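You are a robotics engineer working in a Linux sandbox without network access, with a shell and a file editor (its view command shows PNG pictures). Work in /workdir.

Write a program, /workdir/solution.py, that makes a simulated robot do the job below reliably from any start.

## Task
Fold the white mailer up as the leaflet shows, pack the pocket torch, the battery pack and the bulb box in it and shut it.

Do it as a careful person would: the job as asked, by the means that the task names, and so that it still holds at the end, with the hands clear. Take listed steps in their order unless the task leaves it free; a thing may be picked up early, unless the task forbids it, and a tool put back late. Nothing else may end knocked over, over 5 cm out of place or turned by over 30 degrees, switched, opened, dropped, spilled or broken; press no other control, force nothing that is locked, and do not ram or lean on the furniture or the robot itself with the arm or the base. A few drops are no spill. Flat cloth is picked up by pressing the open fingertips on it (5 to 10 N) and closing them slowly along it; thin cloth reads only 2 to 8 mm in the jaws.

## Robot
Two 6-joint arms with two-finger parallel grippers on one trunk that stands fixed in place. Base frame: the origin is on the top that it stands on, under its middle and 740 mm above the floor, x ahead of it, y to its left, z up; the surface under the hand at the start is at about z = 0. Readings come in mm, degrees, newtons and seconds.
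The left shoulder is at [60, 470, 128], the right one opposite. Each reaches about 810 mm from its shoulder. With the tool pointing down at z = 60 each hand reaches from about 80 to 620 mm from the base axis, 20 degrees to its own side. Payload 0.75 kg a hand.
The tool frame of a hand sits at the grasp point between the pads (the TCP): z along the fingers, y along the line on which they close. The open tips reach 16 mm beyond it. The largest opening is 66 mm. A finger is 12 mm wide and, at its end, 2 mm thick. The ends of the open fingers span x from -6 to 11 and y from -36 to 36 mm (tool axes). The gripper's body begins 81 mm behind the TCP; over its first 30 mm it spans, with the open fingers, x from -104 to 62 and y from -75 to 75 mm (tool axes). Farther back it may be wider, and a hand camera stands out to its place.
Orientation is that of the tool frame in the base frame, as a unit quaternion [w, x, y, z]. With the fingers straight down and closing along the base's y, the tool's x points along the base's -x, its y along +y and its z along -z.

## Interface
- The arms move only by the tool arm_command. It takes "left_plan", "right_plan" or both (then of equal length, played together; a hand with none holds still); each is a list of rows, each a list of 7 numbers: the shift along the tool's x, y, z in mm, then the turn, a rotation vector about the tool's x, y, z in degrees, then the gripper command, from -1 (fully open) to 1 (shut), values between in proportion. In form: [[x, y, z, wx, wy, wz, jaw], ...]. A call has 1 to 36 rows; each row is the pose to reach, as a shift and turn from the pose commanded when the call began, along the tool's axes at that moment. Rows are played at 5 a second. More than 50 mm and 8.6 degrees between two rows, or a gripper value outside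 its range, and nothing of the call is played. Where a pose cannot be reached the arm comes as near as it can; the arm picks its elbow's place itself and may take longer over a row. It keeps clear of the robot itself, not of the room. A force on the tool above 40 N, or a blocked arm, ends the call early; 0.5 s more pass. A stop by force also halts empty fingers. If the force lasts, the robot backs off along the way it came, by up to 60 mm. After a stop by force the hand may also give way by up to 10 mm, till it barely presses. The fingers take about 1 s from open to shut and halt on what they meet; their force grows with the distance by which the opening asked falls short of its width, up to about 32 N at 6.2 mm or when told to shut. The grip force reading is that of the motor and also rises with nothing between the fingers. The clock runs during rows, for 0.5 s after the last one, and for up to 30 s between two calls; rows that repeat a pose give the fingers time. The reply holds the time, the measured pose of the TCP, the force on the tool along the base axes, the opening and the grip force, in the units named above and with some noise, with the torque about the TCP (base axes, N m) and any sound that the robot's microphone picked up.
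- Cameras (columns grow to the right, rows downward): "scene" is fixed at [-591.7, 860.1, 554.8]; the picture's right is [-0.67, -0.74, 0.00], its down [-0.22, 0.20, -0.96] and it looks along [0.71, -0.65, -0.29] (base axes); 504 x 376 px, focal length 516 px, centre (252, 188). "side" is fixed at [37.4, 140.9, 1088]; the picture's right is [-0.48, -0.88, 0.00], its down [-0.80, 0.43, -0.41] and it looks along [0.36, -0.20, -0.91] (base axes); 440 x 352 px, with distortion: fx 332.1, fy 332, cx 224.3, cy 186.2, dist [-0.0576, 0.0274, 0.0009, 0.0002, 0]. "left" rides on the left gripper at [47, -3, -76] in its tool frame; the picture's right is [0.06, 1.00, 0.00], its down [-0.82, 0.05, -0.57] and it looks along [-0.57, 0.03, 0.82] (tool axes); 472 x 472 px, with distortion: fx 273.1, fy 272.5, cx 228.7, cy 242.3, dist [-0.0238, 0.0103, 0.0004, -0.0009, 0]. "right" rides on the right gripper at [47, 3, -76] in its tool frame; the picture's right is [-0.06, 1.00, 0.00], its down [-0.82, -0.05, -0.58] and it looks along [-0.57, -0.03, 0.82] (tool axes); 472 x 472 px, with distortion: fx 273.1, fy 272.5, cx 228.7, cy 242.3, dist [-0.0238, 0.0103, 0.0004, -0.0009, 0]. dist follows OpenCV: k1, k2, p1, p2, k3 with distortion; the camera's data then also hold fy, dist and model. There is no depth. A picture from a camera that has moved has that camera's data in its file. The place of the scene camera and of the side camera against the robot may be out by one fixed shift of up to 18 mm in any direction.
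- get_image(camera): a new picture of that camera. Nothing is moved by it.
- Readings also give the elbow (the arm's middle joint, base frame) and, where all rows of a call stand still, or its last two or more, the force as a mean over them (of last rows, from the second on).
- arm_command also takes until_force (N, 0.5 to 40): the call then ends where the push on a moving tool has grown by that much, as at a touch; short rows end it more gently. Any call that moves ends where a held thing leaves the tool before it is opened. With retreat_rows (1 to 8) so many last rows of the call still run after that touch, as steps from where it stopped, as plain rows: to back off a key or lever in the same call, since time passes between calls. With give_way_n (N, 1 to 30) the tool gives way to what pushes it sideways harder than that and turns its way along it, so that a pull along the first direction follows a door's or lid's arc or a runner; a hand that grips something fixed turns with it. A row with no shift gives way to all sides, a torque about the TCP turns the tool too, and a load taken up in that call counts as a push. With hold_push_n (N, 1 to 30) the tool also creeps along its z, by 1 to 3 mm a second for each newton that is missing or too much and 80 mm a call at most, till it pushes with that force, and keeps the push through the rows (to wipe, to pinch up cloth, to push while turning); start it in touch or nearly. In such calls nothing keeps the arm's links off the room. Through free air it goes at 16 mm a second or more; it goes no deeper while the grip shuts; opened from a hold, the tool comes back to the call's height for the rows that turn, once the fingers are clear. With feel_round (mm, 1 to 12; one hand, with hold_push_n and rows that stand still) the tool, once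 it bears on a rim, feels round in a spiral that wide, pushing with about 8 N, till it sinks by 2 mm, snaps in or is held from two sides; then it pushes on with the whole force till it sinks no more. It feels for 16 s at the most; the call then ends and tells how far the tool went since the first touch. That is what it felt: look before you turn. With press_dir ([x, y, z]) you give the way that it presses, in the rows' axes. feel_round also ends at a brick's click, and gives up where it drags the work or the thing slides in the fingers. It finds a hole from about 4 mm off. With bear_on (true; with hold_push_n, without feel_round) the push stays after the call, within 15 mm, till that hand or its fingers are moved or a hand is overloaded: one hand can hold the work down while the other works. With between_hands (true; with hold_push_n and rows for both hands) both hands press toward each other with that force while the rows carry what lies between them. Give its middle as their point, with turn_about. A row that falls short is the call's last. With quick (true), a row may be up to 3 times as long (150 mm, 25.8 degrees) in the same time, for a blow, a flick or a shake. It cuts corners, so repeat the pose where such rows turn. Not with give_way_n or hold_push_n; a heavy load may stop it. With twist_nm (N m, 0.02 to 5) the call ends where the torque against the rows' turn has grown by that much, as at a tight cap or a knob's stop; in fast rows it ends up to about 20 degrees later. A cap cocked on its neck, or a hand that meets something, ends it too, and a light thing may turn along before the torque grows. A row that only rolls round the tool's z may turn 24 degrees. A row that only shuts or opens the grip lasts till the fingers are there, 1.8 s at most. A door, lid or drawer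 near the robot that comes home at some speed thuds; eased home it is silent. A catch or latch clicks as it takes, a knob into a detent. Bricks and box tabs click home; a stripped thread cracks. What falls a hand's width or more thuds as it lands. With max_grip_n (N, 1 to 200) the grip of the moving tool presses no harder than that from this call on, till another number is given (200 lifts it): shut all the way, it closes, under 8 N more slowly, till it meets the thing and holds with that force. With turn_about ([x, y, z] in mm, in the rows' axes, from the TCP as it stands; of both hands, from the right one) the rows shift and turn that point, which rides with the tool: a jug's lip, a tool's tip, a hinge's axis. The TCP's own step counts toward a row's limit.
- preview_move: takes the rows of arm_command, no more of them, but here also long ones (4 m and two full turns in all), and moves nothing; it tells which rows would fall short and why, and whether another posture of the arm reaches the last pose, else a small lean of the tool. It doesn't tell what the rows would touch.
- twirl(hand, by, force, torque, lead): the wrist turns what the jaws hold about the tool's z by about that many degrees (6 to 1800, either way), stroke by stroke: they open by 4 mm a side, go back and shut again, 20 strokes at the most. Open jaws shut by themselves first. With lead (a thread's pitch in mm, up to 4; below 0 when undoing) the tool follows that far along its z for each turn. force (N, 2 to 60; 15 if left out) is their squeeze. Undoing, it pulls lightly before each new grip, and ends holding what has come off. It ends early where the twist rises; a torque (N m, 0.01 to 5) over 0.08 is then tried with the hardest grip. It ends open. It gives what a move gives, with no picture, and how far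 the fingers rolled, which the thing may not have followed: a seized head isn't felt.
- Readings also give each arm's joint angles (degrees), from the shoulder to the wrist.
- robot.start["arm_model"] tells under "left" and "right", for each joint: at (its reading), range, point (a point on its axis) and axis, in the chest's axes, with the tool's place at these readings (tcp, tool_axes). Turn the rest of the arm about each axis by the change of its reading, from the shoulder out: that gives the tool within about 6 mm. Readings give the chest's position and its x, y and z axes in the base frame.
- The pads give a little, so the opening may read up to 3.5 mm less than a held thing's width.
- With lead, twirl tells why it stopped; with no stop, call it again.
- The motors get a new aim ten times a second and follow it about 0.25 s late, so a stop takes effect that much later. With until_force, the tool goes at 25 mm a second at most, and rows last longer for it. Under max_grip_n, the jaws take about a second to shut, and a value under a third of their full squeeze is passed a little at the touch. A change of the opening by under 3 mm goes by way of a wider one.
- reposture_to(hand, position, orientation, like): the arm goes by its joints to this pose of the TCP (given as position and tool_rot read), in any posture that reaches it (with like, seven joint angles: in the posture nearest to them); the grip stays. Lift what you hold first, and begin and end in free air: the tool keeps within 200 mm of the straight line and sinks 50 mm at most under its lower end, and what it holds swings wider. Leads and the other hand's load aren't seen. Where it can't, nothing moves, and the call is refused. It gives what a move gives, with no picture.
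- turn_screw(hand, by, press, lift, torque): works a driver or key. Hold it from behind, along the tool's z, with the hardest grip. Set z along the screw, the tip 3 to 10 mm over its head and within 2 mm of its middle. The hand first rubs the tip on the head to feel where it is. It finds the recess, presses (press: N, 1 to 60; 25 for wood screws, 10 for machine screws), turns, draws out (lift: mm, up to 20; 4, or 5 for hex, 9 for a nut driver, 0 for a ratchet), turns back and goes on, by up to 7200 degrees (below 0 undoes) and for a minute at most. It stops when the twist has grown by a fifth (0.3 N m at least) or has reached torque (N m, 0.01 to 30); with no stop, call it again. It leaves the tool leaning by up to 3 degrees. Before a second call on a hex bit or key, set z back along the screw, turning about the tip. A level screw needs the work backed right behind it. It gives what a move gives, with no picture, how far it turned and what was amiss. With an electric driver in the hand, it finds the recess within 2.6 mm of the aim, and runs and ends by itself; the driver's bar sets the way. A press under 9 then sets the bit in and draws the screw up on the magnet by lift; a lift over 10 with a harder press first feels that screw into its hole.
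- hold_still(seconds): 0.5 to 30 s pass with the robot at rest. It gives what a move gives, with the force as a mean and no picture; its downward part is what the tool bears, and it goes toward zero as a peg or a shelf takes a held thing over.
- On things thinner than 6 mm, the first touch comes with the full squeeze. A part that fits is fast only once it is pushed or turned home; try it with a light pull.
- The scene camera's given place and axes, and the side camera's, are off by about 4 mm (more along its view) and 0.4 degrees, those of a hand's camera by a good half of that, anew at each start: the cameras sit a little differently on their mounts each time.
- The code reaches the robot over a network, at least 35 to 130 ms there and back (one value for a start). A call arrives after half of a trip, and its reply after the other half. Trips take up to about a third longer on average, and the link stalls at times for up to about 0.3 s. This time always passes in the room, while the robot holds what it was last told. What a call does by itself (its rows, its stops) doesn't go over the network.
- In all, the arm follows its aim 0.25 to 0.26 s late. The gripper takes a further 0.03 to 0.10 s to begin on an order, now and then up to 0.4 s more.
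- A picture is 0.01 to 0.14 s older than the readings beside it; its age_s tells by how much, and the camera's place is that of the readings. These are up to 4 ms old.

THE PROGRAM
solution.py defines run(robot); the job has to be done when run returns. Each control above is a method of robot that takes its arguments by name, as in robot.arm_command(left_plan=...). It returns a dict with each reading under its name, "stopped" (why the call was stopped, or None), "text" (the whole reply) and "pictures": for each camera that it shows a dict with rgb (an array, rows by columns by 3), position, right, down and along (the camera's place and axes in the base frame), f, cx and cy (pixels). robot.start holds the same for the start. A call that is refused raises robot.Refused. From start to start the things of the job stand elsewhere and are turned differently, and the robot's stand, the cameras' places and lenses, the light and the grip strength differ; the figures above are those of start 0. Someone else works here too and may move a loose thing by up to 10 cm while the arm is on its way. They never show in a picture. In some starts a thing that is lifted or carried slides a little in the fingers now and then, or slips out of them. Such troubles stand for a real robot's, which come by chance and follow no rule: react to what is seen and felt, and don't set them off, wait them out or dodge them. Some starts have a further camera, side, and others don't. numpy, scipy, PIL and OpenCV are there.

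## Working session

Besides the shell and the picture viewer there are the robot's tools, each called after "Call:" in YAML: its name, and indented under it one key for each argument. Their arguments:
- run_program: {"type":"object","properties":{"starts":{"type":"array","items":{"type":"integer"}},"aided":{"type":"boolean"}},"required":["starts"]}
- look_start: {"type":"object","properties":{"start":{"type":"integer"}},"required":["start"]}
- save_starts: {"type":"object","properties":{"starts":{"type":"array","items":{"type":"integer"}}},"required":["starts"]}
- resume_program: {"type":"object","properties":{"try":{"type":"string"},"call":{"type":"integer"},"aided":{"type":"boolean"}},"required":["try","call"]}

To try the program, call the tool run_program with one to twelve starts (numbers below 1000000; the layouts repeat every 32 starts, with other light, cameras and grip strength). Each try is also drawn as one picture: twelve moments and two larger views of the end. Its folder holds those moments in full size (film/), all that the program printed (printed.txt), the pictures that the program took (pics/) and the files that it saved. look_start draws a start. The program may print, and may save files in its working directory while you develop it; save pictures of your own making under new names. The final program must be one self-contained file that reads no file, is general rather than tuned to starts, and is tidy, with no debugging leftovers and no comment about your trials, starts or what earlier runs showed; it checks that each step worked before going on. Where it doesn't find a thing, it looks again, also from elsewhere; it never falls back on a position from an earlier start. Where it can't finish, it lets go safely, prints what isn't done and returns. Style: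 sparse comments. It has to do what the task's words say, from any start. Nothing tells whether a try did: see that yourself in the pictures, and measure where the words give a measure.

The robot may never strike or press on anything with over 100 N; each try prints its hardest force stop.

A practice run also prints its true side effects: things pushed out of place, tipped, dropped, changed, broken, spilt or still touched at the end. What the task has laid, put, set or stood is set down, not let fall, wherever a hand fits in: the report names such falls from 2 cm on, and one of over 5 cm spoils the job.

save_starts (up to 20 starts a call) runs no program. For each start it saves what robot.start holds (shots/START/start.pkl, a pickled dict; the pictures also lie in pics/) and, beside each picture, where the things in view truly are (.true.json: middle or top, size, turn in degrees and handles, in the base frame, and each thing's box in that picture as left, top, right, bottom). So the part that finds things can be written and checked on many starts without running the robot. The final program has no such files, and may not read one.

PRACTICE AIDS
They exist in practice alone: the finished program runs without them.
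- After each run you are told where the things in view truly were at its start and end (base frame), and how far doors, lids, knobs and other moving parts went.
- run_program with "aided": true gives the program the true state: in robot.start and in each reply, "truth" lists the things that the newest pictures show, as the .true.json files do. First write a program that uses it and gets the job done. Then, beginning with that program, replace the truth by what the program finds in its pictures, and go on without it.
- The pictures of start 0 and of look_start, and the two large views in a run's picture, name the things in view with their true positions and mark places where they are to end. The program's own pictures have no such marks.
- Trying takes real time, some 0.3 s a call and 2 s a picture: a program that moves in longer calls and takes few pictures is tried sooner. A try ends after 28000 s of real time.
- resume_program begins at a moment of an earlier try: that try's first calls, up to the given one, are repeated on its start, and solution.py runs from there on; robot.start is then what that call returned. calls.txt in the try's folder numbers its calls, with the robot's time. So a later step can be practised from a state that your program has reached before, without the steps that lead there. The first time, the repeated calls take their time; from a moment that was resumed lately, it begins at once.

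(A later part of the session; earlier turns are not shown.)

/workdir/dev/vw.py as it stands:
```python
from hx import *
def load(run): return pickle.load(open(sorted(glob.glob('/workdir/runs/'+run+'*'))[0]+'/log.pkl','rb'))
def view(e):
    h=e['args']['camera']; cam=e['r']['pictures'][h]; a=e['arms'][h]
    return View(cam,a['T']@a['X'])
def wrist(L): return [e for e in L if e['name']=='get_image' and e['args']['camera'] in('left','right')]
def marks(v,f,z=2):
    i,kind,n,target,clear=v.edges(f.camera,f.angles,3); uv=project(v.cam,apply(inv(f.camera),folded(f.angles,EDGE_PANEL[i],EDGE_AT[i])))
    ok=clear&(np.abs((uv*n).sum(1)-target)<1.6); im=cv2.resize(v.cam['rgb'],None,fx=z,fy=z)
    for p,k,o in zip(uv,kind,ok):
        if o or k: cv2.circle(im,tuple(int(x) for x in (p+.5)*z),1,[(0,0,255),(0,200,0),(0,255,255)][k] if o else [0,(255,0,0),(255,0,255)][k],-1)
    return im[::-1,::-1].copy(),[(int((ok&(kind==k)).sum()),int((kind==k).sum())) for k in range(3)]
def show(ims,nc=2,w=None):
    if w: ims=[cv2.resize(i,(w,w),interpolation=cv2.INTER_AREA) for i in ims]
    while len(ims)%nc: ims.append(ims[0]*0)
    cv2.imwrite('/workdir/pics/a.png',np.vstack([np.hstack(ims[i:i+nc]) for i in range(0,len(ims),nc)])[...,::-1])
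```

```bash
cd /workdir; cat src/e_look.py src/f_hands.py
```

```text
# ---------------------------------------------------------------- finding things

CENTRE = np.array([0, 54, 0])
TABLE_X, TABLE_Y, CELL = np.arange(0, 701, 5), np.arange(-560, 341, 5), 5
WIDE = (40, 30, 20, 14, 8, 5, 3)
LOOKOUTS = [(380, -370), (420, -130), (330, 140), (230, -420), (520, -380), (200, 150), (480, 130), (250, -150)]


def item_spheres(name, place):
    length, width, _ = ITEMS[name][0]
    return np.c_[apply(place, np.outer(np.linspace(-.5, .5, 4), EX) * (length - width * .6)), np.full(4, width * .62)]


class Eyes(Rig):
    """Keeps track of the mailer, the items and the free part of the table."""

    def __init__(self, robot):
        super().__init__(robot)
        self.items, self.free = {}, np.zeros((len(TABLE_X), len(TABLE_Y)))

    def note(self, what):
        pass

    def nearer(self, point):
        return self.left if point[1] > -30 else self.right

    def bearing(self, arm, point):
        return deg(np.arctan2(*(point - arm.root)[1::-1]))

    def stand(self, arm, poses, costs=None):
        mate = self.other(arm)
        around = np.r_[self.card(wary=.1), mate.spheres(mate.q, 'all')]
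        _, path = self.choose(arm, [[T, T] for T in poses], around, 'all', 40, costs)
        self.go(arm, path[0], None if arm.holds else 66)

    def park(self, arm):
        side = np.sign(arm.root[1])
        if side * arm.goal[1, 3] < 350 or arm.goal[2, 3] < 150:
            self.stand(arm, [tool(aim(-20 * side, 0, roll), [340, 380 * side, 170]) for roll in (0, 90, -90)])

    def gazes(self, arm, point, distance, turn, tilt):
        """Hand poses with the camera on a line to the point."""
        C = back(pose(aim(self.bearing(arm, point) + turn, tilt), point), distance)
        return [C @ pose(rot(EZ * spin)) @ inv(arm.mount) for spin in range(0, 360, 45)]

    def overlook(self, x, y):
        point = np.array([x, y, 0])
        arm = self.nearer(point)
        if not self.other(arm).holds:
            self.park(self.other(arm))
        self.stand(arm, [T for tilt in (10, 22) for T in self.gazes(arm, point, 400, 0, tilt)], np.repeat([0, 3], 8))
        return self.picture(arm)

    def find_mailer(self):
        scene = self.call('get_image', camera='scene')['pictures']['scene']
        turns = range(0, 360, 5)
        score, self.M = View(scene, camera_pose(scene)).locate(self.angles, planar(300, -100, 0), 350, turns)
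        for x, y in [np.clip(apply(self.M, CENTRE)[:2], (200, -330), (420, 200))] + LOOKOUTS[:3]:
            score, M = self.overlook(x, y).locate(self.angles, planar(x, y, 0), 250, turns)
            self.note(f'view found {score:.2f}')
            if score > .45:
                self.M = M
                return
        raise Trouble('the mailer is not in sight')

    def calibration_shots(self, arm):
        target, shots = apply(self.M, CENTRE), []
        toward = arm.root - target
        target += unit(toward * [1, 1, 0]) * np.interp(norm(toward), (320, 420, 520, 650), (-100, 0, 0, 130))
        self.park(self.other(arm))
        for tilt, roll, reach in ((12, 0, 260), (15, 70, 220), (25, 140, 230), (25, -140, 230), (15, -70, 220)):
            turns = [aim(self.bearing(arm, target), tilt + more, roll) for more in (0, 12, -20, -35)]
            try:
                self.stand(arm, [pose(R, target - R @ apply(arm.mount, EZ * (reach + far))) for R in turns for far in (0, 30)])
            except Trouble:
                continue
            view = self.picture(arm)
            fit = max((Fit(view, M, {}, slide=(.01,) * 3, camera=(30, 6), reaches=WIDE + (3,))
                       for M in (self.M, view.locate({}, self.M, 130, range(-24, 25, 6))[1])), key=lambda f: f.score)
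            self.note(f'view {fit.matched} {fit.share:.2f}')
            if fit.matched > 90 and fit.share > .6:
                covariance = 4 * fit.covariance[3:, 3:] + np.diag(np.repeat([.4, .1], 3) ** 2)
                shots.append((arm, view, fit.camera, np.linalg.inv(np.linalg.cholesky(covariance))))
        need(len(shots) > 2, f'the {arm.name} camera does not make out the blank')
        return shots

    def calibrate(self):
        """Learns the joints' and cameras' errors from pictures of the flat blank."""
        shots = self.calibration_shots(self.right) + self.calibration_shots(self.left)
        shifts = [camera_shift([s[1] for s in shots if s[0] is arm], arm.given_mount) for arm in self.arms]
        spread = np.r_[np.tile([1, .6, .6, 2, 1.2, 3, .5, .5, .5, .25, .25, .25], 2), 30, 30, 8]

        def adopt(x):
            v = x * spread
            for arm, shift, own in zip(self.arms, shifts, v[:24].reshape(2, 12)):
                arm.offset, arm.mount = own[:6], pose(None, shift + own[6:9]) @ arm.given_mount @ pose(rot(own[9:]))
            return self.M @ planar(*v[24:])

        def errors(x):
            M = adopt(x)
            return np.concatenate([W @ delta(C, inv(M) @ arm.true_pose(view.posture) @ arm.mount)
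                                   for arm, view, C, W in shots] + [x])

        best = least_squares(errors, np.zeros(len(spread)), loss='soft_l1', f_scale=2, max_nfev=20)
        agreed = best.cost < 7 * len(shots)
        self.M = adopt(best.x * agreed)
        self.note(f'cal {best.cost:.0f} {len(shots)} {self.left.offset} {self.right.offset}')
        need(agreed, 'the pictures of the blank do not agree')

    def chart(self, views):
        """Notes how far each spot of the table is from anything on it, and where the leaflet stands."""
        cells, corner = grid(TABLE_X, TABLE_Y), (TABLE_X[0], TABLE_Y[0])
        blank = cv2.dilate(views[0].shadow(self.M, {}, corner, self.free.shape, CELL), np.ones((7, 7))) > 0
        bare = np.any([v.under((np.abs(v.green) < .09) * (v.robot == 0), cells) for v in views], 0)
        white = np.any([v.under(v.white, cells) > .3 for v in views], 0) & ~bare & ~blank
        self.free = CELL * cv2.distanceTransform(np.pad(bare | blank, 1).astype(np.uint8), cv2.DIST_L2, 5)[1:-1, 1:-1]
        white &= (cells[..., 0] > 380) & (np.abs(cells[..., 1] + 150) < 390)
        white = cv2.morphologyEx(cv2.morphologyEx(white.astype(np.uint8), cv2.MORPH_CLOSE, np.ones((3, 3))),
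                                 cv2.MORPH_OPEN, np.ones((11, 11)))
        patch = cv2.connectedComponents(white)[1]
        white = patch == 1 + np.bincount(patch.ravel(), minlength=2)[1:].argmax()
        foot = [(TABLE_X[column.argmax()], y) for column, y in zip(white.T[::5], TABLE_Y[::5]) if column.any()]
        self.fixtures = np.r_[self.fixtures, np.reshape([(x + 20 + .4 * z, y, z, 20) for x, y in foot
                                                         for z in range(0, 270, 33)], (-1, 4))]
        self.note(f'view leaflet {np.array(foot[::3]).tolist()}')

    def spot(self, name, views, limit=.3):
        """Notes where the views show an item, or forgets its place."""
        near = self.items.pop(name, self.M)
        found = [(misfit + gap(near, P)[0] / 1000, P) for view in views for misfit, P in view.find(name)
                 if misfit < limit and P[1, 3] < TABLE_Y[-1]]
        if found:
            self.items[name] = min(found, key=lambda f: f[0])[1]
        return bool(found)

    def search(self, name):
        places = sorted(LOOKOUTS, key=lambda xy: (xy[1] > 0) != (name == TORCH))
        return name in self.items or any(self.spot(name, [self.overlook(*xy)]) for xy in places)

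    def seek(self, name):
        need(self.search(name), f'the {name} is not in sight')
        return self.items[name]

    def take_stock(self):
        self.find_mailer()
        self.calibrate()
        views = [self.overlook(*xy) for xy in LOOKOUTS[2::-1]]
        self.chart(views)
        for name in ITEMS:
            self.spot(name, views)
            self.note(f'item {name}')

    def adopt(self, fit, names=()):
        if fit.good:
            self.M, self.angles, self.doubts = fit.M, fit.angles, []
        self.note(f'look {fit.matched} {fit.share:.2f} {fit.bare:.2f} {fit.stray:.2f} ' + ' '.join(f'{n}~{fit.angles[n]:.0f}' for n in names))
        return fit.good

    def look(self, arm):
        fit = Fit(self.picture(arm), self.M, self.angles)
        self.adopt(fit)
        need(not fit.wrong, 'the mailer is not where it was')

    def weigh(self, view, places, guesses, slide, reaches):
        """The best fit from any of the places (pose, creases), trying each guess at each named crease in turn."""
        free = {'back': 2, 'lid': 2} if self.bent('back') > 45 else {}
        if self.bent('front') > 45 > self.bent('rim-'):
            free['front'] = 2
        free.update(dict.fromkeys(guesses, 8))
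        fits = [Fit(view, M, angles, free, slide, reaches=reaches) for M, angles in places]
        fit = max(fits + [Fit(view, self.M, self.angles, free)], key=lambda f: f.score)
        for name, values in guesses.items():
            others = [Fit(view, fit.M, {**fit.angles, name: a}, free, reaches=(24, 14, 8, 5, 3)) for a in values]
            fit = max([fit] + others, key=lambda f: f.score + 4 * (f is fit))
        return fit

    def viewpoint(self, arm, panels, distance, tilts):
        """Takes the hand to where its camera sees most of the mailer and of the named panels."""
        weight = 1 + 5 * np.isin(EDGE_PANEL, [list(PANELS).index(name) for name in panels])
        middle = CENTRE if self.bent('back') < 45 else (0, 25, 125) if 'lid' in panels and self.bent('lid') < 72 else (0, 0, 25)
        point, poses, seen = apply(self.M, middle), [], []
        for turn, tilt in itertools.product(range(-90, 91, 30), tilts):
            poses += self.gazes(arm, point, distance, turn, tilt)
            C = inv(self.M) @ poses[-1] @ arm.mount
            i, kind, *_ = in_sight(C[:3, 3], self.angles)
            P = apply(inv(C), folded(self.angles, EDGE_PANEL[i], EDGE_AT[i]))
            seen += [weight[i][(kind != FACE) & (norm(P[:, :2], axis=1) < .6 * P[:, 2])].sum()] * 8
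        self.stand(arm, poses, 25 * (1 - np.array(seen) / max(seen)))

    def survey(self, arm, guesses=None, tilts=(12, 27, 42)):
        """Finds the mailer anew, and the angles of the creases that there are guesses for."""
        guesses = guesses or {}
        shapes = [self.angles] + [{**self.angles, name: a} for name in ('back', 'lid') for a in guesses.get(name, ())]
        for distance, span, turn in ((260, 130, 36), (340, 160, 60), (410, 220, 180), *[(0, 300, 180)] * 2):
            if distance:
                self.viewpoint(arm, guesses, distance + 50 * bool(self.doubts), tilts)
            view = self.picture(arm) if distance else self.overlook(*LOOKOUTS[self.dice.integers(3)])
            places = [(view.locate(angles, self.M, span, range(-turn, turn + 1, 6))[1], angles) for angles in shapes]
            fit = self.weigh(view, [(self.M, self.angles)] + places, guesses, (20, 20, 8), WIDE)
            if self.adopt(fit, guesses):
                return fit
        raise Trouble('the mailer is not made out')


# ---------------------------------------------------------------- holding and moving things

BLANK = KDTree(GRID_AT[:, :2])
RIM_SPOTS = [(0, 245), (190, 0), (-190, 0), *itertools.product((105, -105), (-80, 170))]


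def on_flap(name, angles, radius, along, behind=3):
    """A point behind a flap's outer face, in the mailer's frame and clear of the table."""
    a = angles.get(name, 0)
    p = apply(crease(name, angles), [radius * cos(a) + behind * sin(a), along, radius * sin(a) - behind * cos(a)])
    return np.r_[p[:2], max(p[2], 4.5)]


class Hands(Eyes):
    def __init__(self, robot):
        super().__init__(robot)
        self.hands, self.inside = {1: self.left, -1: self.right}, set()

    def hold(self, arm, work, spots, changes, opening=66, force=18):
        """Presses the mailer down with both fingertips, out of the way of the other hand's work.

        A spot is (x, y, the way the hand points over the mailer)."""
        mate = self.other(arm)
        around = np.concatenate([self.card(*changes)] + [mate.spheres(q, 'all') for q in work])
        options = [tool(aim(azimuth, tilt, roll), [x, y, CARD + 5 * sin(tilt) - 1])
                   for (x, y, azimuth), tilt, roll in itertools.product(spots, (10, 20, 30, 40), (0, 180))]
        k, path = self.choose(arm, [[self.M @ raised(T, 25), self.M @ T] for T in options], around, 'roots')
        self.note(f'work hold {np.array(spots[k // 8])} {k % 8 // 2 * 10 + 10} {k % 2 * 180} cost {self.cost:.0f}')
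        self.go(arm, path[0], opening)
        self.settle(arm)
        self.look(arm)
        self.lean_on(arm, self.M @ options[k], force)

    def lift_off(self, arm):
        arm.press = 0
        self.move(arm, raised(arm.goal, 25))

    def work(self, arm, plan, variants, opening, moving=(), holder=None, fingers=None, costs=None):
        """Brings the hand to the start of the best variant of a plan, looks, and plans anew from there.

        A holder (spots, changes of the creases) has the other hand press the mailer down first."""
        mate = self.other(arm)
        other = mate.spheres(mate.q, 'all')
        if holder:
            x, y, azimuth = holder[0][0]
            other = np.array([[*apply(self.M @ pose(aim(azimuth, 25), (x, y, 0)), -EZ * d), d * .55] for d in (25, 60, 115)])
        around = np.r_[self.card(but=moving), other]
        k, path = self.choose(arm, [plan(v) for v in variants], around, fingers, costs=costs)
        self.note(f'work {np.array(variants[k])} cost {self.cost:.0f}')
        self.go(arm, path[0], opening)
        if holder:
            self.hold(mate, path, *holder)
        self.settle(arm)
        self.look(arm)
        return plan(variants[k])

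    def across(self, name, bent, radius, along, lean, finger, inward=0):
        """Tool pose with a flap between the fingers, leaning along its crease."""
        angles = {**self.angles, **bent}
        P = self.M @ crease(name, angles) @ pose(rot(-EY * angles.get(name, 0)))
        return P @ tool(axes([-cos(lean), -sin(lean), 0], finger * EZ), [radius, along, inward])

    def seize(self, side, wall, goal=None):
        """Holds the mailer by the front or side wall at one end, slides it to any goal, and frees the other hand."""
        def plan(variant):
            T = self.across(name, {name: 90}, 43, along, *variant, inward)
            way = [T] + [blend(self.M, goal, t) @ inv(self.M) @ T for t in np.linspace(.1, 1, 10) if goal is not None]
            return [back(T, 55), *way, back(way[-1], 60)]

        arm = self.hands[side]
        name, along, leans, inward = (('front', 25 * side, (30 * side, 18 * side), 0) if wall == 'front' else
                                      ('outer' + MARK[side], -18 * side, (-30 * side, -15 * side, -42 * side), 3.3))
        self.release(self.other(arm))
        if arm.holds == name and goal is None:
            return
        self.release(arm)
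        self.park(self.other(arm))
        self.survey(arm)
        variants, card = list(itertools.product(leans, (1, -1))), self.card(wary=.04)
        room = [min(distance(np.c_[apply(T, BODY[:, :3]), BODY[:, 3]], card) for T in plan(v)[:2]) for v in variants]
        costs = 2 * np.maximum(0, 20 - np.array(room)) + [6 * (lean == 18 * side) for lean, _ in variants]
        poses = self.work(arm, plan, variants, 30, PANELS, costs=costs)
        self.move(arm, *poses[:2], mm=10)
        self.grip(arm, 0, max_grip_n=22)
        arm.holds = name
        self.note(f'seized {arm.width}')
        need(abs(arm.width - 2.3 - 2 * inward) < 1.8 + inward / 2, f'the {arm.name} hand has missed the wall')
        if goal is not None:
            self.move(arm, *poses[2:-1], rest=2)
            self.M = goal
            self.note('carried#')

    def release(self, arm):
        if arm.holds in PANELS:
            arm.holds, arm.press = None, 0
            self.grip(arm, 26, max_grip_n=200)
            self.move(arm, back(arm.goal, 58), mm=20)

    def way_to(self, goal):
        """Places that take the flat blank to the goal: a shift, a turn about its middle and another shift."""
        low = self.fixtures[self.fixtures[:, 2] <= 20]
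        things = np.concatenate([low] + [item_spheres(*item) for item in self.items.items()])
        weight = np.where(np.arange(len(things)) < len(low), 1, .06)
        start, end = (np.r_[apply(M, CENTRE)[:2], yaw_of(M)] for M in (self.M, goal))

        def cost(way):
            knots = np.concatenate([np.linspace(a, b, 1 + int(norm((b - a) / (30, 30, 8))), endpoint=False)
                                    for a, b in zip(way, way[1:])])
            local = np.array([apply(inv(planar(*knot)), things[:, :3]) for knot in knots]) + CENTRE
            crowding = weight * np.maximum(0, 22 + things[:, 3] - BLANK.query(local[..., :2])[0])
            return crowding.max(1).sum() + len(knots) + 6 * np.any(way[1] != start), knots

        short, hubs = wrap(end[2] - start[2]), grid(range(215, 336, 20), range(-200, -59, 20)).reshape(-1, 3)[:, :2]
        hubs = [*hubs] + [start[:2]] * int(norm(hubs - start[:2], axis=1).min() < 25 or abs(short) < 4)
        turns = [short] + [short - 360 * np.sign(short)] * int(abs(short) > 110)
        way = min((np.array([start, [*hub, start[2]], [*hub, start[2] + turn], [*end[:2], start[2] + turn]])
                   for hub in hubs for turn in turns), key=lambda way: cost(way)[0])
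        return np.diff(way, axis=0), [planar(*knot) @ pose(None, -CENTRE) for knot in cost(way)[1]]

    def slide(self, step):
        """Shifts the flat blank under the right fingertips, or turns it about the left ones; the step is x, y, yaw."""
        def moved(t):
            return pose(None, np.r_[step[:2] * t, 0]) @ self.M @ about(CENTRE, EZ * step[2] * t)

        def plan(k):
            spot, tilt, roll = variants[k]
            spot = np.r_[spot, CARD - 1 + 4 * abs(sin(tilt))]
            points = [apply(moved(t), spot) for t in np.linspace(0, 1, 11)]
            ways = np.array([self.bearing(self.right, point) for point in points])
            rolls = roll + ways - ways[5] - step[2] * np.linspace(-.5, .5, 11)
            poses = [tool(aim(way, tilt, roll), point) for way, roll, point in zip(ways, rolls, points)]
            return [raised(poses[0], 25), *poses, raised(poses[-1], 25)]

        spots, holder = [CENTRE[:2]], None
        if step[2]:
            toward = self.bearing(self.left, self.M[:3, 3]) - yaw_of(self.M)
            spots = sorted(RIM_SPOTS, key=lambda spot: max(apply(moved(t), [*spot, 0])[1] for t in (0, 1)))[:3]
            holder = [(*CENTRE[:2], toward + more) for more in (0, 30, -30)], [], 0, 3
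        variants = list(itertools.product(spots, (0, 15, 30, -20), (0, 90, -90)))
        costs = [4 * (k // 12) + 3 * (variant[1] < 0) for k, variant in enumerate(variants)]
        poses = self.work(self.right, plan, range(len(variants)), 0, holder=holder, costs=costs)
        self.move(self.right, poses[0], raised(poses[1], 1), mm=6)
        self.right.press, self.right.drag = 12, .8
        self.play(self.right, self.right.line([poses[1]] * 4 + poses[2:-1], self.right.want, 6, 3),
                  hold_push_n=14, press_dir=(-poses[1][2, :3]).tolist())
        self.M = moved(1)
        self.note('slid')
        for arm in self.arms[0 if holder else 1:]:
            self.lift_off(arm)

    def holder(self, name):
        return next((arm for arm in self.arms if arm.holds == name), None)

    def pick(self, name, lengthwise=False):
        """Picks an item up from the table, unless it is in a hand already, and gives that hand."""
        def plan(turn, lean):
            T = self.items[name] @ tool(aim(turn + 90 * lengthwise, 0) @ rot(EY * lean), [0, 0, 3.5 - height / 2])
            return [raised(T, 55), T]

        length, width, height = ITEMS[name][0]
        span = length if lengthwise else width
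        for _ in range(7):
            if self.holder(name):
                return self.holder(name)
            arm = self.nearer(self.seek(name)[:3, 3])
            mate = self.other(arm)
            self.park(mate)
            turns, leans = (0, 180) * 3, np.repeat((0, 12, 24), 2)
            k, path = self.choose(arm, list(map(plan, turns, leans)), np.r_[self.card(), mate.spheres(mate.q, 'all')],
                                  'roots', costs=leans)
            arm.lean = leans[k]
            self.go(arm, path[0], 66)
            self.settle(arm)
            if not self.spot(name, [self.picture(arm)]):
                continue
            self.note(f'item {name}')
            poses = min(plan(0, arm.lean), plan(180, arm.lean), key=lambda p: gap(p[0], arm.goal)[1])
            if not alike(poses[0], arm.goal, 14, 14):
                continue
            opening = min(66, span + 24)
            self.move(arm, poses[0], raised(poses[1], 20), openings=[66, opening])
            self.settle(arm)
            self.move(arm, poses[1], mm=5, rest=1)
            self.grip(arm, 0, max_grip_n=22)
            self.note(f'gripped {arm.width}')
            if -5 < arm.width - span < 4:
                arm.holds, arm.load = name, item_spheres(name, inv(poses[1]) @ self.items.pop(name))
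            else:
                self.grip(arm, opening, max_grip_n=200)
            self.move(arm, raised(poses[1], 45))
        raise Trouble(f'the {name} cannot be picked up')

    def set_down(self, arm, T, retreat):
        need(arm.width > 12, f'the {arm.holds} has slipped out')
        self.move(arm, back(T, 12), mm=10)
        self.settle(arm, 2)
        self.move(arm, T, mm=3, rest=2)
        self.note(f'down {arm.width}')
        arm.holds, arm.load = None, arm.load[:0]
        self.grip(arm, min(66, arm.width + 8), max_grip_n=200)
        self.move(arm, back(T, 15), mm=5)
        self.move(arm, back(T, retreat), mm=15)

    def put_aside(self, arm, keep_off):
        """Sets the item in the hand down on the nearest bare spot that is off the given spheres."""
        name, (length, _, height) = arm.holds, ITEMS[arm.holds][0]
        cells = grid(TABLE_X, TABLE_Y)[::3, ::3][self.free[::3, ::3] > length / 2 + 20]
        around = np.concatenate([keep_off] + [item_spheres(*item) + [0, 0, 0, 25] for item in self.items.items()])
        cells = cells[(cdist(cells, around[:, :3]) - around[:, 3]).min(1) > length / 2 + 12]
        cells = cells[np.argsort(norm(cells - arm.goal[:3, 3], axis=1))[:40]]
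        need(len(cells), f'there is no room for the {name}')
        options = [tool(aim(self.bearing(arm, cell) + turn, 0) @ rot(EY * arm.lean), cell + 4.5 * EZ)
                   for cell in cells for turn in (0, 90, -90)]
        k, path = self.choose(arm, [[raised(T, 45), T] for T in options], costs=np.arange(len(options)) / 30)
        self.go(arm, path[0])
        self.settle(arm)
        along = options[k][:3, :3] @ (arm.load[-1] - arm.load[0])[:3]
        self.set_down(arm, options[k], 55)
        self.items[name] = pose(axes(EZ, np.cross(EZ, along)), cells[k // 3] + EZ * height / 2)
        self.note(f'item {name}')

    def recover(self):
        """Lets go of the mailer and takes both hands off it; an item stays in the hand."""
        self.doubts = [{'back': a, 'lid': 0} for a in (45, 70, 90, 110)]
        for arm in self.arms:
            if arm.holds in PANELS or arm.width < 12:
                arm.holds, arm.load = None, arm.load[:0]
            arm.press = 0
            for way in (back(arm.at, 55), raised(arm.at, 55), back(arm.at, 25)):
                try:
                    if not arm.holds:
                        self.grip(arm, min(66, arm.width + 16), max_grip_n=200)
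                    if arm.at[2, 3] < 240:
                        self.move(arm, way)
                    break
                except (Trouble, self.robot.Refused):
                    continue
```

```bash
cd /workdir/dev; cat ed.py hx.py res.py full.py sh.sh lg.py dry.sh sum.sh; cat build.py; ls ../runs | tail -20
```

```text
S='/workdir/src/'; A,B,C,D,L,H,J=(S+f for f in ('a_geo.py','b_model.py','c_see.py','d_arm.py','e_look.py','f_hands.py','g_job.py'))
def sub(f,a,b,n=1):
    s=open(f).read(); assert a in s,(f,a); open(f,'w').write(s.replace(a,b,n))
def span(f,a,b,new):
    s=open(f).read(); i=s.index(a); k=s.index(b,i+1) if b else len(s); open(f,'w').write(s[:i]+new+s[k:])
from sol import *
import pickle,glob,time,os
np.set_printoptions(suppress=True,precision=1,linewidth=250)
NM={'front wall':'front','back wall':'back','lid':'lid','tuck flap':'tuck'}
for a,t in (('left','-'),('right','+')):
    NM.update({f'{a} back ear':'back ear'+t,f'{a} front ear':'front ear'+t,f'{a} lid wing':'wing'+t,f'{a} outer wall':'outer'+t,f'{a} wall top':'rim'+t,f'{a} inner wall':'inner'+t})
def SH(n): return n.replace('back ear','be').replace('front ear','fe').replace('outer','o').replace('inner','i').replace('rim','r').replace('wing','w')
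def S(v): return '('+','.join(str(int(round(x))) for x in v)+')'
def out(*a):
    with open('dbg.txt','a') as f: print(*a,file=f)
def truth(r,name='white mailer'):
    t=[t for t in r.get('truth',[]) if t['name']==name]; return t[0] if t else None
def tangles(r): return {NM[t['name'][13:]]:t['now'] for t in r.get('truth',[]) if t['name'][13:] in NM}
def tpose(r,name='white mailer'):
    m=truth(r,name); return planar(*m['centre'][:2],m['yaw']) if m else None
class Dev(Job):
    def __init__(s,robot):
        s.log=[]; s.n=0; s.ta={}; s.shown={}; s.last=None; s.tag=''; s.ti={}; s.clock=0; s.marks=True; super().__init__(robot)
    def call(s,name,**k):
        r=super().call(name,**k); s.n+=1; s.ta.update(tangles(r)); s.clock=r.get('clock',s.clock)
        s.ti.update({t['name']:t for t in r.get('truth',[]) if t['name'] in ITEMS})
        if 'hand' in k: s.last=k['hand']
        for h in ('left','right'):
            if h+'_plan' in k: s.last=h
        s.log.append(dict(n=s.n,name=name,args=k if name!='arm_command' else None,r=r,M=s.M,ang=dict(s.angles),ta=dict(s.ta),tag=s.tag,arms={a.name:dict(q=a.q,want=a.want,off=a.offset,X=a.mount,X0=a.given_mount,T=a.at,width=a.width) for a in s.arms}))
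        t=r.get('text','')
        snd=[l for l in t.split('\n') if any(w in l for w in ('sound','heard','click','thud','short by','out of reach'))]
        if r.get('stopped') or snd: out(f'  {s.n} !!',r.get('stopped') or '',*[l[:150] for l in snd])
        return r
    def note(s,what):
        s.tag=what.strip('#')
        if what.endswith('#'): s.call('get_image',camera=getattr(s,'cam','scene'))
        r=s.log[-1]['r'] if s.log else {}; o=f'{s.n:3d} {s.tag}:'
        if getattr(s,'quiet',None) and what.startswith(s.quiet): return
        for k,v in sorted(s.ta.items()):
            if abs(v-s.shown.get(k,0))>1.5: o+=f' {SH(k)}={v:.0f}'; s.shown[k]=v
        m=truth(r)
        if m and s.M is not None: o+=f" M{S([*apply(inv(s.M),m['centre'])[:2],wrap(m['yaw']-yaw_of(s.M))])}"+(f" t{m['tilt']}" if m['tilt'] else '')
        if s.last and s.M is not None and not what.startswith(('look','work','view','cal')):
            a=getattr(s,s.last); I=inv(s.M); o+=f' {a.name[0]}{S(apply(I@a.at,[4,0,16]))} e{S(I[:3,:3]@(a.at-a.goal)[:3,3])} F{S(I[:3,:3]@a.force)}'
        if what.startswith('item'):
            nm=what[5:]; P=s.items.get(nm); t=s.ti.get(nm)
            o=f'{s.n:3d} {s.tag}: '+('none' if P is None else f'{S(P[:2,3])}'+(f" err{S([*apply(inv(P),t['centre'])[:2],wrap(t['yaw']-yaw_of(P))])}" if t else ''))
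        if what.startswith(('put','down')):
            o+=' '+' '.join(f"{k[:3]}{S([*apply(inv(s.M),t['centre']),wrap(t['yaw']-yaw_of(s.M)),t['tilt']])}" for k,t in s.ti.items())
        if what.startswith('STEP'):
            s.step=[n for n,_ in Job.steps(s)].index(what[5:])
            o+=f' clock {s.clock:.0f}'
            if s.marks and s.n: s.mark(str(s.n))
        out(o)
    def mark(s,name):
        robot,log=s.robot,s.log; s.robot=None; s.log=[]; pickle.dump(s,open(f'mark_{name}.pkl','wb')); s.robot,s.log=robot,log
    def choose(s,arm,options,around=None,fingers=None,limit=60,costs=None):
        s.cost=99
        try: return super().choose(arm,options,around,fingers,limit,costs)
        finally:
            if s.cost>float(os.environ.get('WHY',999)):
                m=s.other(arm); A=np.r_[s.fixtures,m.spheres(m.q,'all') if around is None else around]; I=inv(s.M); rows=[]
                for k,poses in enumerate(options):
                    for q in arm.postures(poses[0])[0]:
                        try: p=arm.line(poses,q-arm.offset,25,8)
                        except Trouble as e: rows.append((999,f'      {k} {e} q{S(q)}')); continue
                        c=s.clearance(arm,p,A,fingers); i=c.argmin(); P=arm.spheres(p[i],fingers); D=cdist(P[:,:3],A[:,:3])-P[:,3:]-A[:,3]; a,b=np.unravel_index(D.argmin(),D.shape)
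                        f=np.abs(np.diff(p,axis=0)).max(); ro=min(map(arm.room,p)); q5=np.abs(p[:,4]).min()
                        rows.append((max(0,f-14)+max(0,10-ro)+max(0,14-q5)+1.5*max(0,20-c.min()),f'      {k} fast {f:.0f} room {ro:.0f} q5 {q5:.0f} clear {c.min():.0f} at {i}/{len(p)} sph{a} {D.min():.0f} vs {S(apply(I,A[b,:3]))} q{S(p[0])}'))
                for r in sorted(rows)[:int(os.environ.get('TOP',3))]: out(r[1])
    def steps(s): return Job.steps(s)[getattr(s,'first',0):getattr(s,'lastt',99)+1]
    def sync(s): s.angles.update(s.ta)
    def save(s):
        for e in s.log:
            if e['name']!='get_image': e['r']={k:v for k,v in e['r'].items() if k!='pictures'}
        pickle.dump(s.log,open('log.pkl','wb'))
def restore(robot,run,name):
    j=pickle.load(open(glob.glob(f'/workdir/runs/{run}*/mark_{name}.pkl')[0],'rb')); j.robot=robot; j.clicks=0
    j.call('hold_still',seconds=.5)
    for a in j.arms: a.sent=None; a.press=getattr(a,'press',0)
    return j
from hx import *
import traceback,json
def run(robot):
    c=json.load(open('/workdir/dev/res.json')); j=restore(robot,c['run'],c['call']); j.marks=True
    try:
        if c.get('code'): exec(c['code'])
        else: j.first=j.step; j.lastt=c['last']; j.do()
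    except Exception: out(traceback.format_exc()); raise
    finally: j.save()
from hx import *
import traceback
def run(robot):
    j=Dev(robot)
    try: j.do()
    except Exception: out(traceback.format_exc()); raise
    finally: j.save()
#!/bin/bash
for r in /workdir/runs/$1*; do echo == $r; sed 's/np.[a-z]*64//g' $r/dbg.txt | sed -n "/${2:-.}/,\$p" | grep -v "${3:-zzz}" | cut -c1-${W:-150}; done
import sys
from vw import *
L=load(sys.argv[1])
for e in L:
    if int(sys.argv[2])<=e['n']<=int(sys.argv[3]) and 'left_position' in e['r']:
        I=inv(e['M']); o=f"{e['n']} {e['name'][:5]} {e['tag'][:12]}"
        for h in ('left','right'):
            if len(sys.argv)>4 and sys.argv[4]!=h[0]: continue
            a=e['arms'][h]; o+=f" | {h[0]}{S(apply(I@a['T'],[4,0,16]))} F{S(I[:3,:3]@e['r'][h+'_ft_force'])} w{a['width']:.0f}"
        P=tpose(e['r']); o+=f" M{S([*(I@P)[:2,3],yaw_of(I@P)])}" if P is not None else ''
        print(o,e['r'].get('clock'))
#!/bin/bash
cd /workdir/dev; export OMP_NUM_THREADS=1 OPENBLAS_NUM_THREADS=1
M='look,over,front done,raised,dwelt,back done,ear,prised,rim,rolled,turn,side done,shut ,wing,tuck,propped,seized,carried,gripped,down,put,STEP the,STEP sh,STEP fi,view leaf'
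timeout 570 python3 fk.py "$1" "$M" > /tmp/d0.txt 2>&1 & timeout 570 python3 fk.py "$2" "$M" > /tmp/d1.txt 2>&1; wait; cat /tmp/d0.txt /tmp/d1.txt > /tmp/d.txt
awk '/^start/{print $2": "s" t"$4; s=""} /STEP lay/{on=1} /^start|STEP pack/{on=0} on&&/item/{s=s" "substr($3,1,3)$5} on&&/slid/{s=s" slid"} /cost/{c=$0; sub(/.*cost /,"",c); if (c+0>'${1:-20}') s=s" COST"c$1} /TROUBLE|close|Error|CAL/{s=s" "$0}' /tmp/d.txt | cut -c1-220
import glob,re
def source(): return ''.join(open(f).read() for f in sorted(glob.glob('/workdir/src/?_*.py')))
def tidy():
    s=source().replace('    def note(self, what):\n        pass\n\n','')
    s=''.join(l for l in s.splitlines(True) if not re.match(r'\s*(self\.note\(|self\.cost = )',l))
    s=re.sub(r'\n{4,}','\n\n\n',s)
    assert 'note(' not in s and 'self.cost' not in s
    compile(s,'s','exec'); return s
if __name__=='__main__': open('/workdir/solution.py','w').write(tidy())
054_start41
054_start44
054_start47
055_start72
055_start73
055_start76
055_start79
056_start72
057_start104
057_start105
057_start114
057_start116
057_start117
057_start127
058_start131
058_start132
058_start133
058_start134
058_start135
058_start138
```

```bash
cd /workdir/dev; cat ts.py; cat mk7.py; cat sheet.py; cat tb.py; sed -n 1,200p fake.py
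```

```text
# replays survey pictures
from vw import *
import re,sys
from multiprocessing import Pool
G={'front':(),'back':(),'lid':(14,),'tuck':(20,56),'wing+':(0,45,95),'wing-':(0,45,95)}
def one(run):
    L=load(run); j=pickle.load(open(sorted(glob.glob(f'/workdir/runs/{run}/mark_*.pkl'))[0],'rb')); j.log=[]; j.viewpoint=lambda *a:None; j.note=lambda w:None; j.doubts=[]
    lines=open(f'/workdir/runs/{run}/dbg.txt').read().split('\n'); o=[]; step=''
    for p,l in zip(lines,lines[1:]):
        if 'STEP' in l: step=l.split('STEP')[1].split(':')[0]
        if 'TROUBLE' in l and 'force' not in l: break
        if ' look ' not in l or ' work ' in p or 'prised' in p or 'laying' in step: continue
        n=int(l.split()[0]); names=re.findall(r'((?:back ear|front ear|[a-z]+)[+-]?)~',l); e=[x for x in L if x['n']==n][0]; nx=[x for x in L if x['n']==n+1]
        if not nx or e['name']!='get_image': continue
        g={k:G.get(k,(0,45,85)) for k in names}
        if 'back wall' in step and 'back' in g: g['back']=(35,70,88)
        if 'front wall' in step and 'front' in g: g['front']=(20,55,88)
        if 'shut' in step: g={'lid':(0,15,30,50),'tuck':()} if names else {'lid':(5,30,55)}
        j.M,j.angles=e['M'],dict(e['ang']); j.picture=lambda a:view(e); j.overlook=lambda *a:view(e)
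        if j.bent('rim-')>45: j.angles['front']=90
        try: f=Job.survey(j,j.right,g)
        except Trouble as t: o.append(f'{run} {n} {t}'); continue
        P=tpose(e['r']); err=lambda M:np.r_[(inv(M)@P)[:2,3],yaw_of(inv(M)@P)]
        da={k:round(j.bent(k)-e['ta'].get(k,0)) for k in ['front','back','lid',*g]}
        o.append((run[-3:],n,err(nx[0]['M']),err(j.M),da,round(f.stray,2)))
    return o
R=sum(Pool(2).map(one,[r.split('/')[-1] for r in sorted(glob.glob('/workdir/runs/'+sys.argv[1]+'*'))]),[])
T=[r for r in R if isinstance(r,tuple)]
print(len(T),'old',np.std([r[2] for r in T],0),'new',np.std([r[3] for r in T],0))
for r in R:
    if not isinstance(r,tuple) or norm(r[3][:2])>7 or max(map(abs,r[4].values()))>7: print(r)
# mk7.py run:n,run:n cols size  -> overlays of the belief after that picture
import sys
from vw import *
ims=[]
for it in sys.argv[1].split(','):
    run,n=it.split(':'); L=load(run); e=[x for x in L if x['n']==int(n)][0]; nx=[x for x in L if x['n']==e['n']+1][0]
    v=view(e); f=Fit(v,nx['M'],nx['ang']); im,c=marks(v,f); cv2.putText(im,it,(4,30),0,1,(255,0,0),2); ims.append(im); print(it,c,f.matched,round(f.share,2),round(f.bare,2))
show(ims,int(sys.argv[2]),int(sys.argv[3]))
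import sys
from hx import *
cv2.imwrite('/workdir/pics/a.png',np.zeros((8,8,3),np.uint8))
run=sorted(glob.glob('/workdir/runs/'+sys.argv[1]+'*'))[0]; L=pickle.load(open(run+'/log.pkl','rb'))
E=[e for e in L if e['name']=='get_image']
sel=eval('E'+sys.argv[2]) if sys.argv[2][0]=='[' else [e for e in E if str(e['n']) in sys.argv[2].split(',')]
w=int(sys.argv[3]) if len(sys.argv)>3 else 400; nc=int(sys.argv[4]) if len(sys.argv)>4 else 4
ims=[]
for e in sel:
    name=e['args']['camera']; cam=e['r']['pictures'][name]; im=cam['rgb']
    if name in('left','right'): im=im[::-1,::-1]
    elif e['M'] is not None:
        c=apply(inv(camera_pose(cam)),apply(e['M'],[0,20,60])); u=project(cam,c); r=int(cam['f']*float(os.environ.get('R',240))/c[2]); im=cv2.getRectSubPix(np.ascontiguousarray(im),(2*r,2*r),tuple(map(float,u)))
    im=cv2.resize(im,(w,w),interpolation=cv2.INTER_CUBIC); cv2.putText(im,f"{e['n']} {name[:2]} {e['tag']}",(4,16),0,.5,(255,0,0),1); ims.append(im)
while len(ims)%nc: ims.append(ims[0]*0)
cv2.imwrite('/workdir/pics/a.png',np.vstack([np.hstack(ims[i:i+nc]) for i in range(0,len(ims),nc)])[...,::-1])
# benchmark of close-up looks
from vw import *
import re,sys,collections
from multiprocessing import Pool
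def fr(a,s=1):
    f={}
    if a.get('back',0)>45: f.update(back=2*s,lid=2*s,tuck=4*s,**{'wing+':4*s,'wing-':4*s})
    if a.get('front',0)>45>a.get('rim-',0): f['front']=2*s
    return f
V={'cur':lambda v,M,a:Fit(v,M,a),'free':lambda v,M,a:Fit(v,M,a,fr(a)),'free3':lambda v,M,a:Fit(v,M,a,fr(a),(3,3,1)),'free2':lambda v,M,a:Fit(v,M,a,fr(a,1.5),(2,2,.6))}
def one(run):
    L=load(run); lines=open(f'/workdir/runs/{run}/dbg.txt').read().split('\n'); o=[]; step=''; off={'left':[],'right':[]}; rows=[]
    for p,l in zip(lines,lines[1:]):
        if 'STEP' in l: step=l.split('STEP')[1].split(':')[0]; k=0
        if 'TROUBLE' in l and 'laying' not in step: break
        if ' look ' not in l or 'laying' in step: continue
        n=int(l.split()[0]); e=[x for x in L if x['n']==n][0]; P=tpose(e['r'])
        if e['name']!='get_image' or P is None: continue
        v=view(e); h=e['args']['camera']
        if ' work ' not in p:
            f=Fit(v,P,{k:e['ta'].get(k,0) for k in PANELS},{},(8,8,3),(2,.4),WIDE[2:])
            if f.share>.6: off[h].append(np.r_[(f.M-P)[:2,3],wrap(yaw_of(f.M)-yaw_of(P))])
            continue
        k+=1; Ms=[e['M']]
        for fn in V.values():
            f=fn(v,e['M'],e['ang']); Ms.append(f.M if f.good else e['M'])
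        rows.append((step+' '+h[0]+str(min(k,3)),h,P,Ms))
    return [(s,[np.r_[(M-P)[:2,3],wrap(yaw_of(M)-yaw_of(P))]-np.mean(off[h],0) for M in Ms]) for s,h,P,Ms in rows]
R=sum(Pool(2).map(one,[r.split('/')[-1] for r in sorted(glob.glob('/workdir/runs/'+sys.argv[1]+'*'))]),[])
G=collections.defaultdict(list)
for s,r in R: G[s].append(r)
print(['none',*V])
for s,r in G.items():
    r=np.array(r); d=norm(r[:,:,:2],axis=2); print(f'{s:22s}{len(r):3d} rms',np.sqrt((d**2).mean(0)),'max',d.max(0),'yaw',np.sqrt((r[:,:,2]**2).mean(0)))
import pickle,sys,importlib,os
from core import *
import dbg
class Fake:
    class Refused(Exception): pass
    def __init__(s,n):
        import json
        s.start=pickle.load(open(f'/workdir/shots/{n}/start.pkl','rb')); s.start['truth']=json.load(open(f'/workdir/shots/{n}/pics/000_side.true.json'))['things']
        s.a={h:Arm(s.start,h) for h in HANDS}; s.t=0; s.n=0; s.warn=set()
    def reply(s):
        r=dict(s.start,pictures={},clock=s.t,text='',truth=[]); s.n+=1
        for h,a in s.a.items():
            q=a.ik(a.cmd,a.q)[0]; a.q=q; q=q-a.sag(q)-DRAG*a.way; T=a.fk(q); x,y,z,w=Rot.from_matrix(T[:3,:3]).as_quat()
            r[h+'_position']=T[:3,3]; r[h+'_tool_rot']=[w,x,y,z]; r[h+'_joint angles']=list(np.insert(deg(q),2,0)); r[h+'_width']=33*(1-a.jaw)
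        return r
    def step(s,a,T):
        q,e=a.ik(T,a.q); a.way=np.clip(a.way+(q-a.q)/DRAG,-1,1)
        for bad,m in ((e>1,'reach'),(abs(q[4])<rad(10),'singular'),(q[1]<rad(-16),'shoulder back'),(np.abs(q-a.q).max()>rad(16),'fast')):
            if bad and (s.n,a.h,m) not in s.warn: s.warn.add((s.n,a.h,m)); print('   WARN',s.n+1,a.h,m,deg(q))
        a.q=q; a.cmd=T
    def arm_command(s,**k):
        for h,a in s.a.items():
            P=k.get(h+'_plan')
            if P:
                assert len(P)<=36; T0=a.cmd; n=len(P)
                for row in P: s.step(a,T0@pose(rotv(rad(row[3:6])),row[:3])); a.jaw=row[6]
        s.t+=n*.2+.6; return s.reply()
    def reposture_to(s,hand,position,orientation,like):
        w,x,y,z=orientation; a=s.a[hand]; a.cmd=pose(Rot.from_quat([x,y,z,w]).as_matrix(),position); a.q=a.ik(a.cmd,rad(np.array(like))[J6])[0]; s.t+=2; return s.reply()
    def hold_still(s,seconds): s.t+=seconds; return s.reply()
    def get_image(s,camera): s.n+=1; return dict(pictures={camera:s.start['pictures'][camera]},text='',stopped=None)
if __name__=='__main__':
    os.chdir('/tmp'); Bot.view=lambda s,a,**k:s.snap(a.h); Bot.calibrate=lambda s:0; dbg.say=lambda *a:None
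    f=Fake(int(sys.argv[2])); importlib.import_module(sys.argv[1]).run(f); print('time',round(f.t),'calls',f.n)
```

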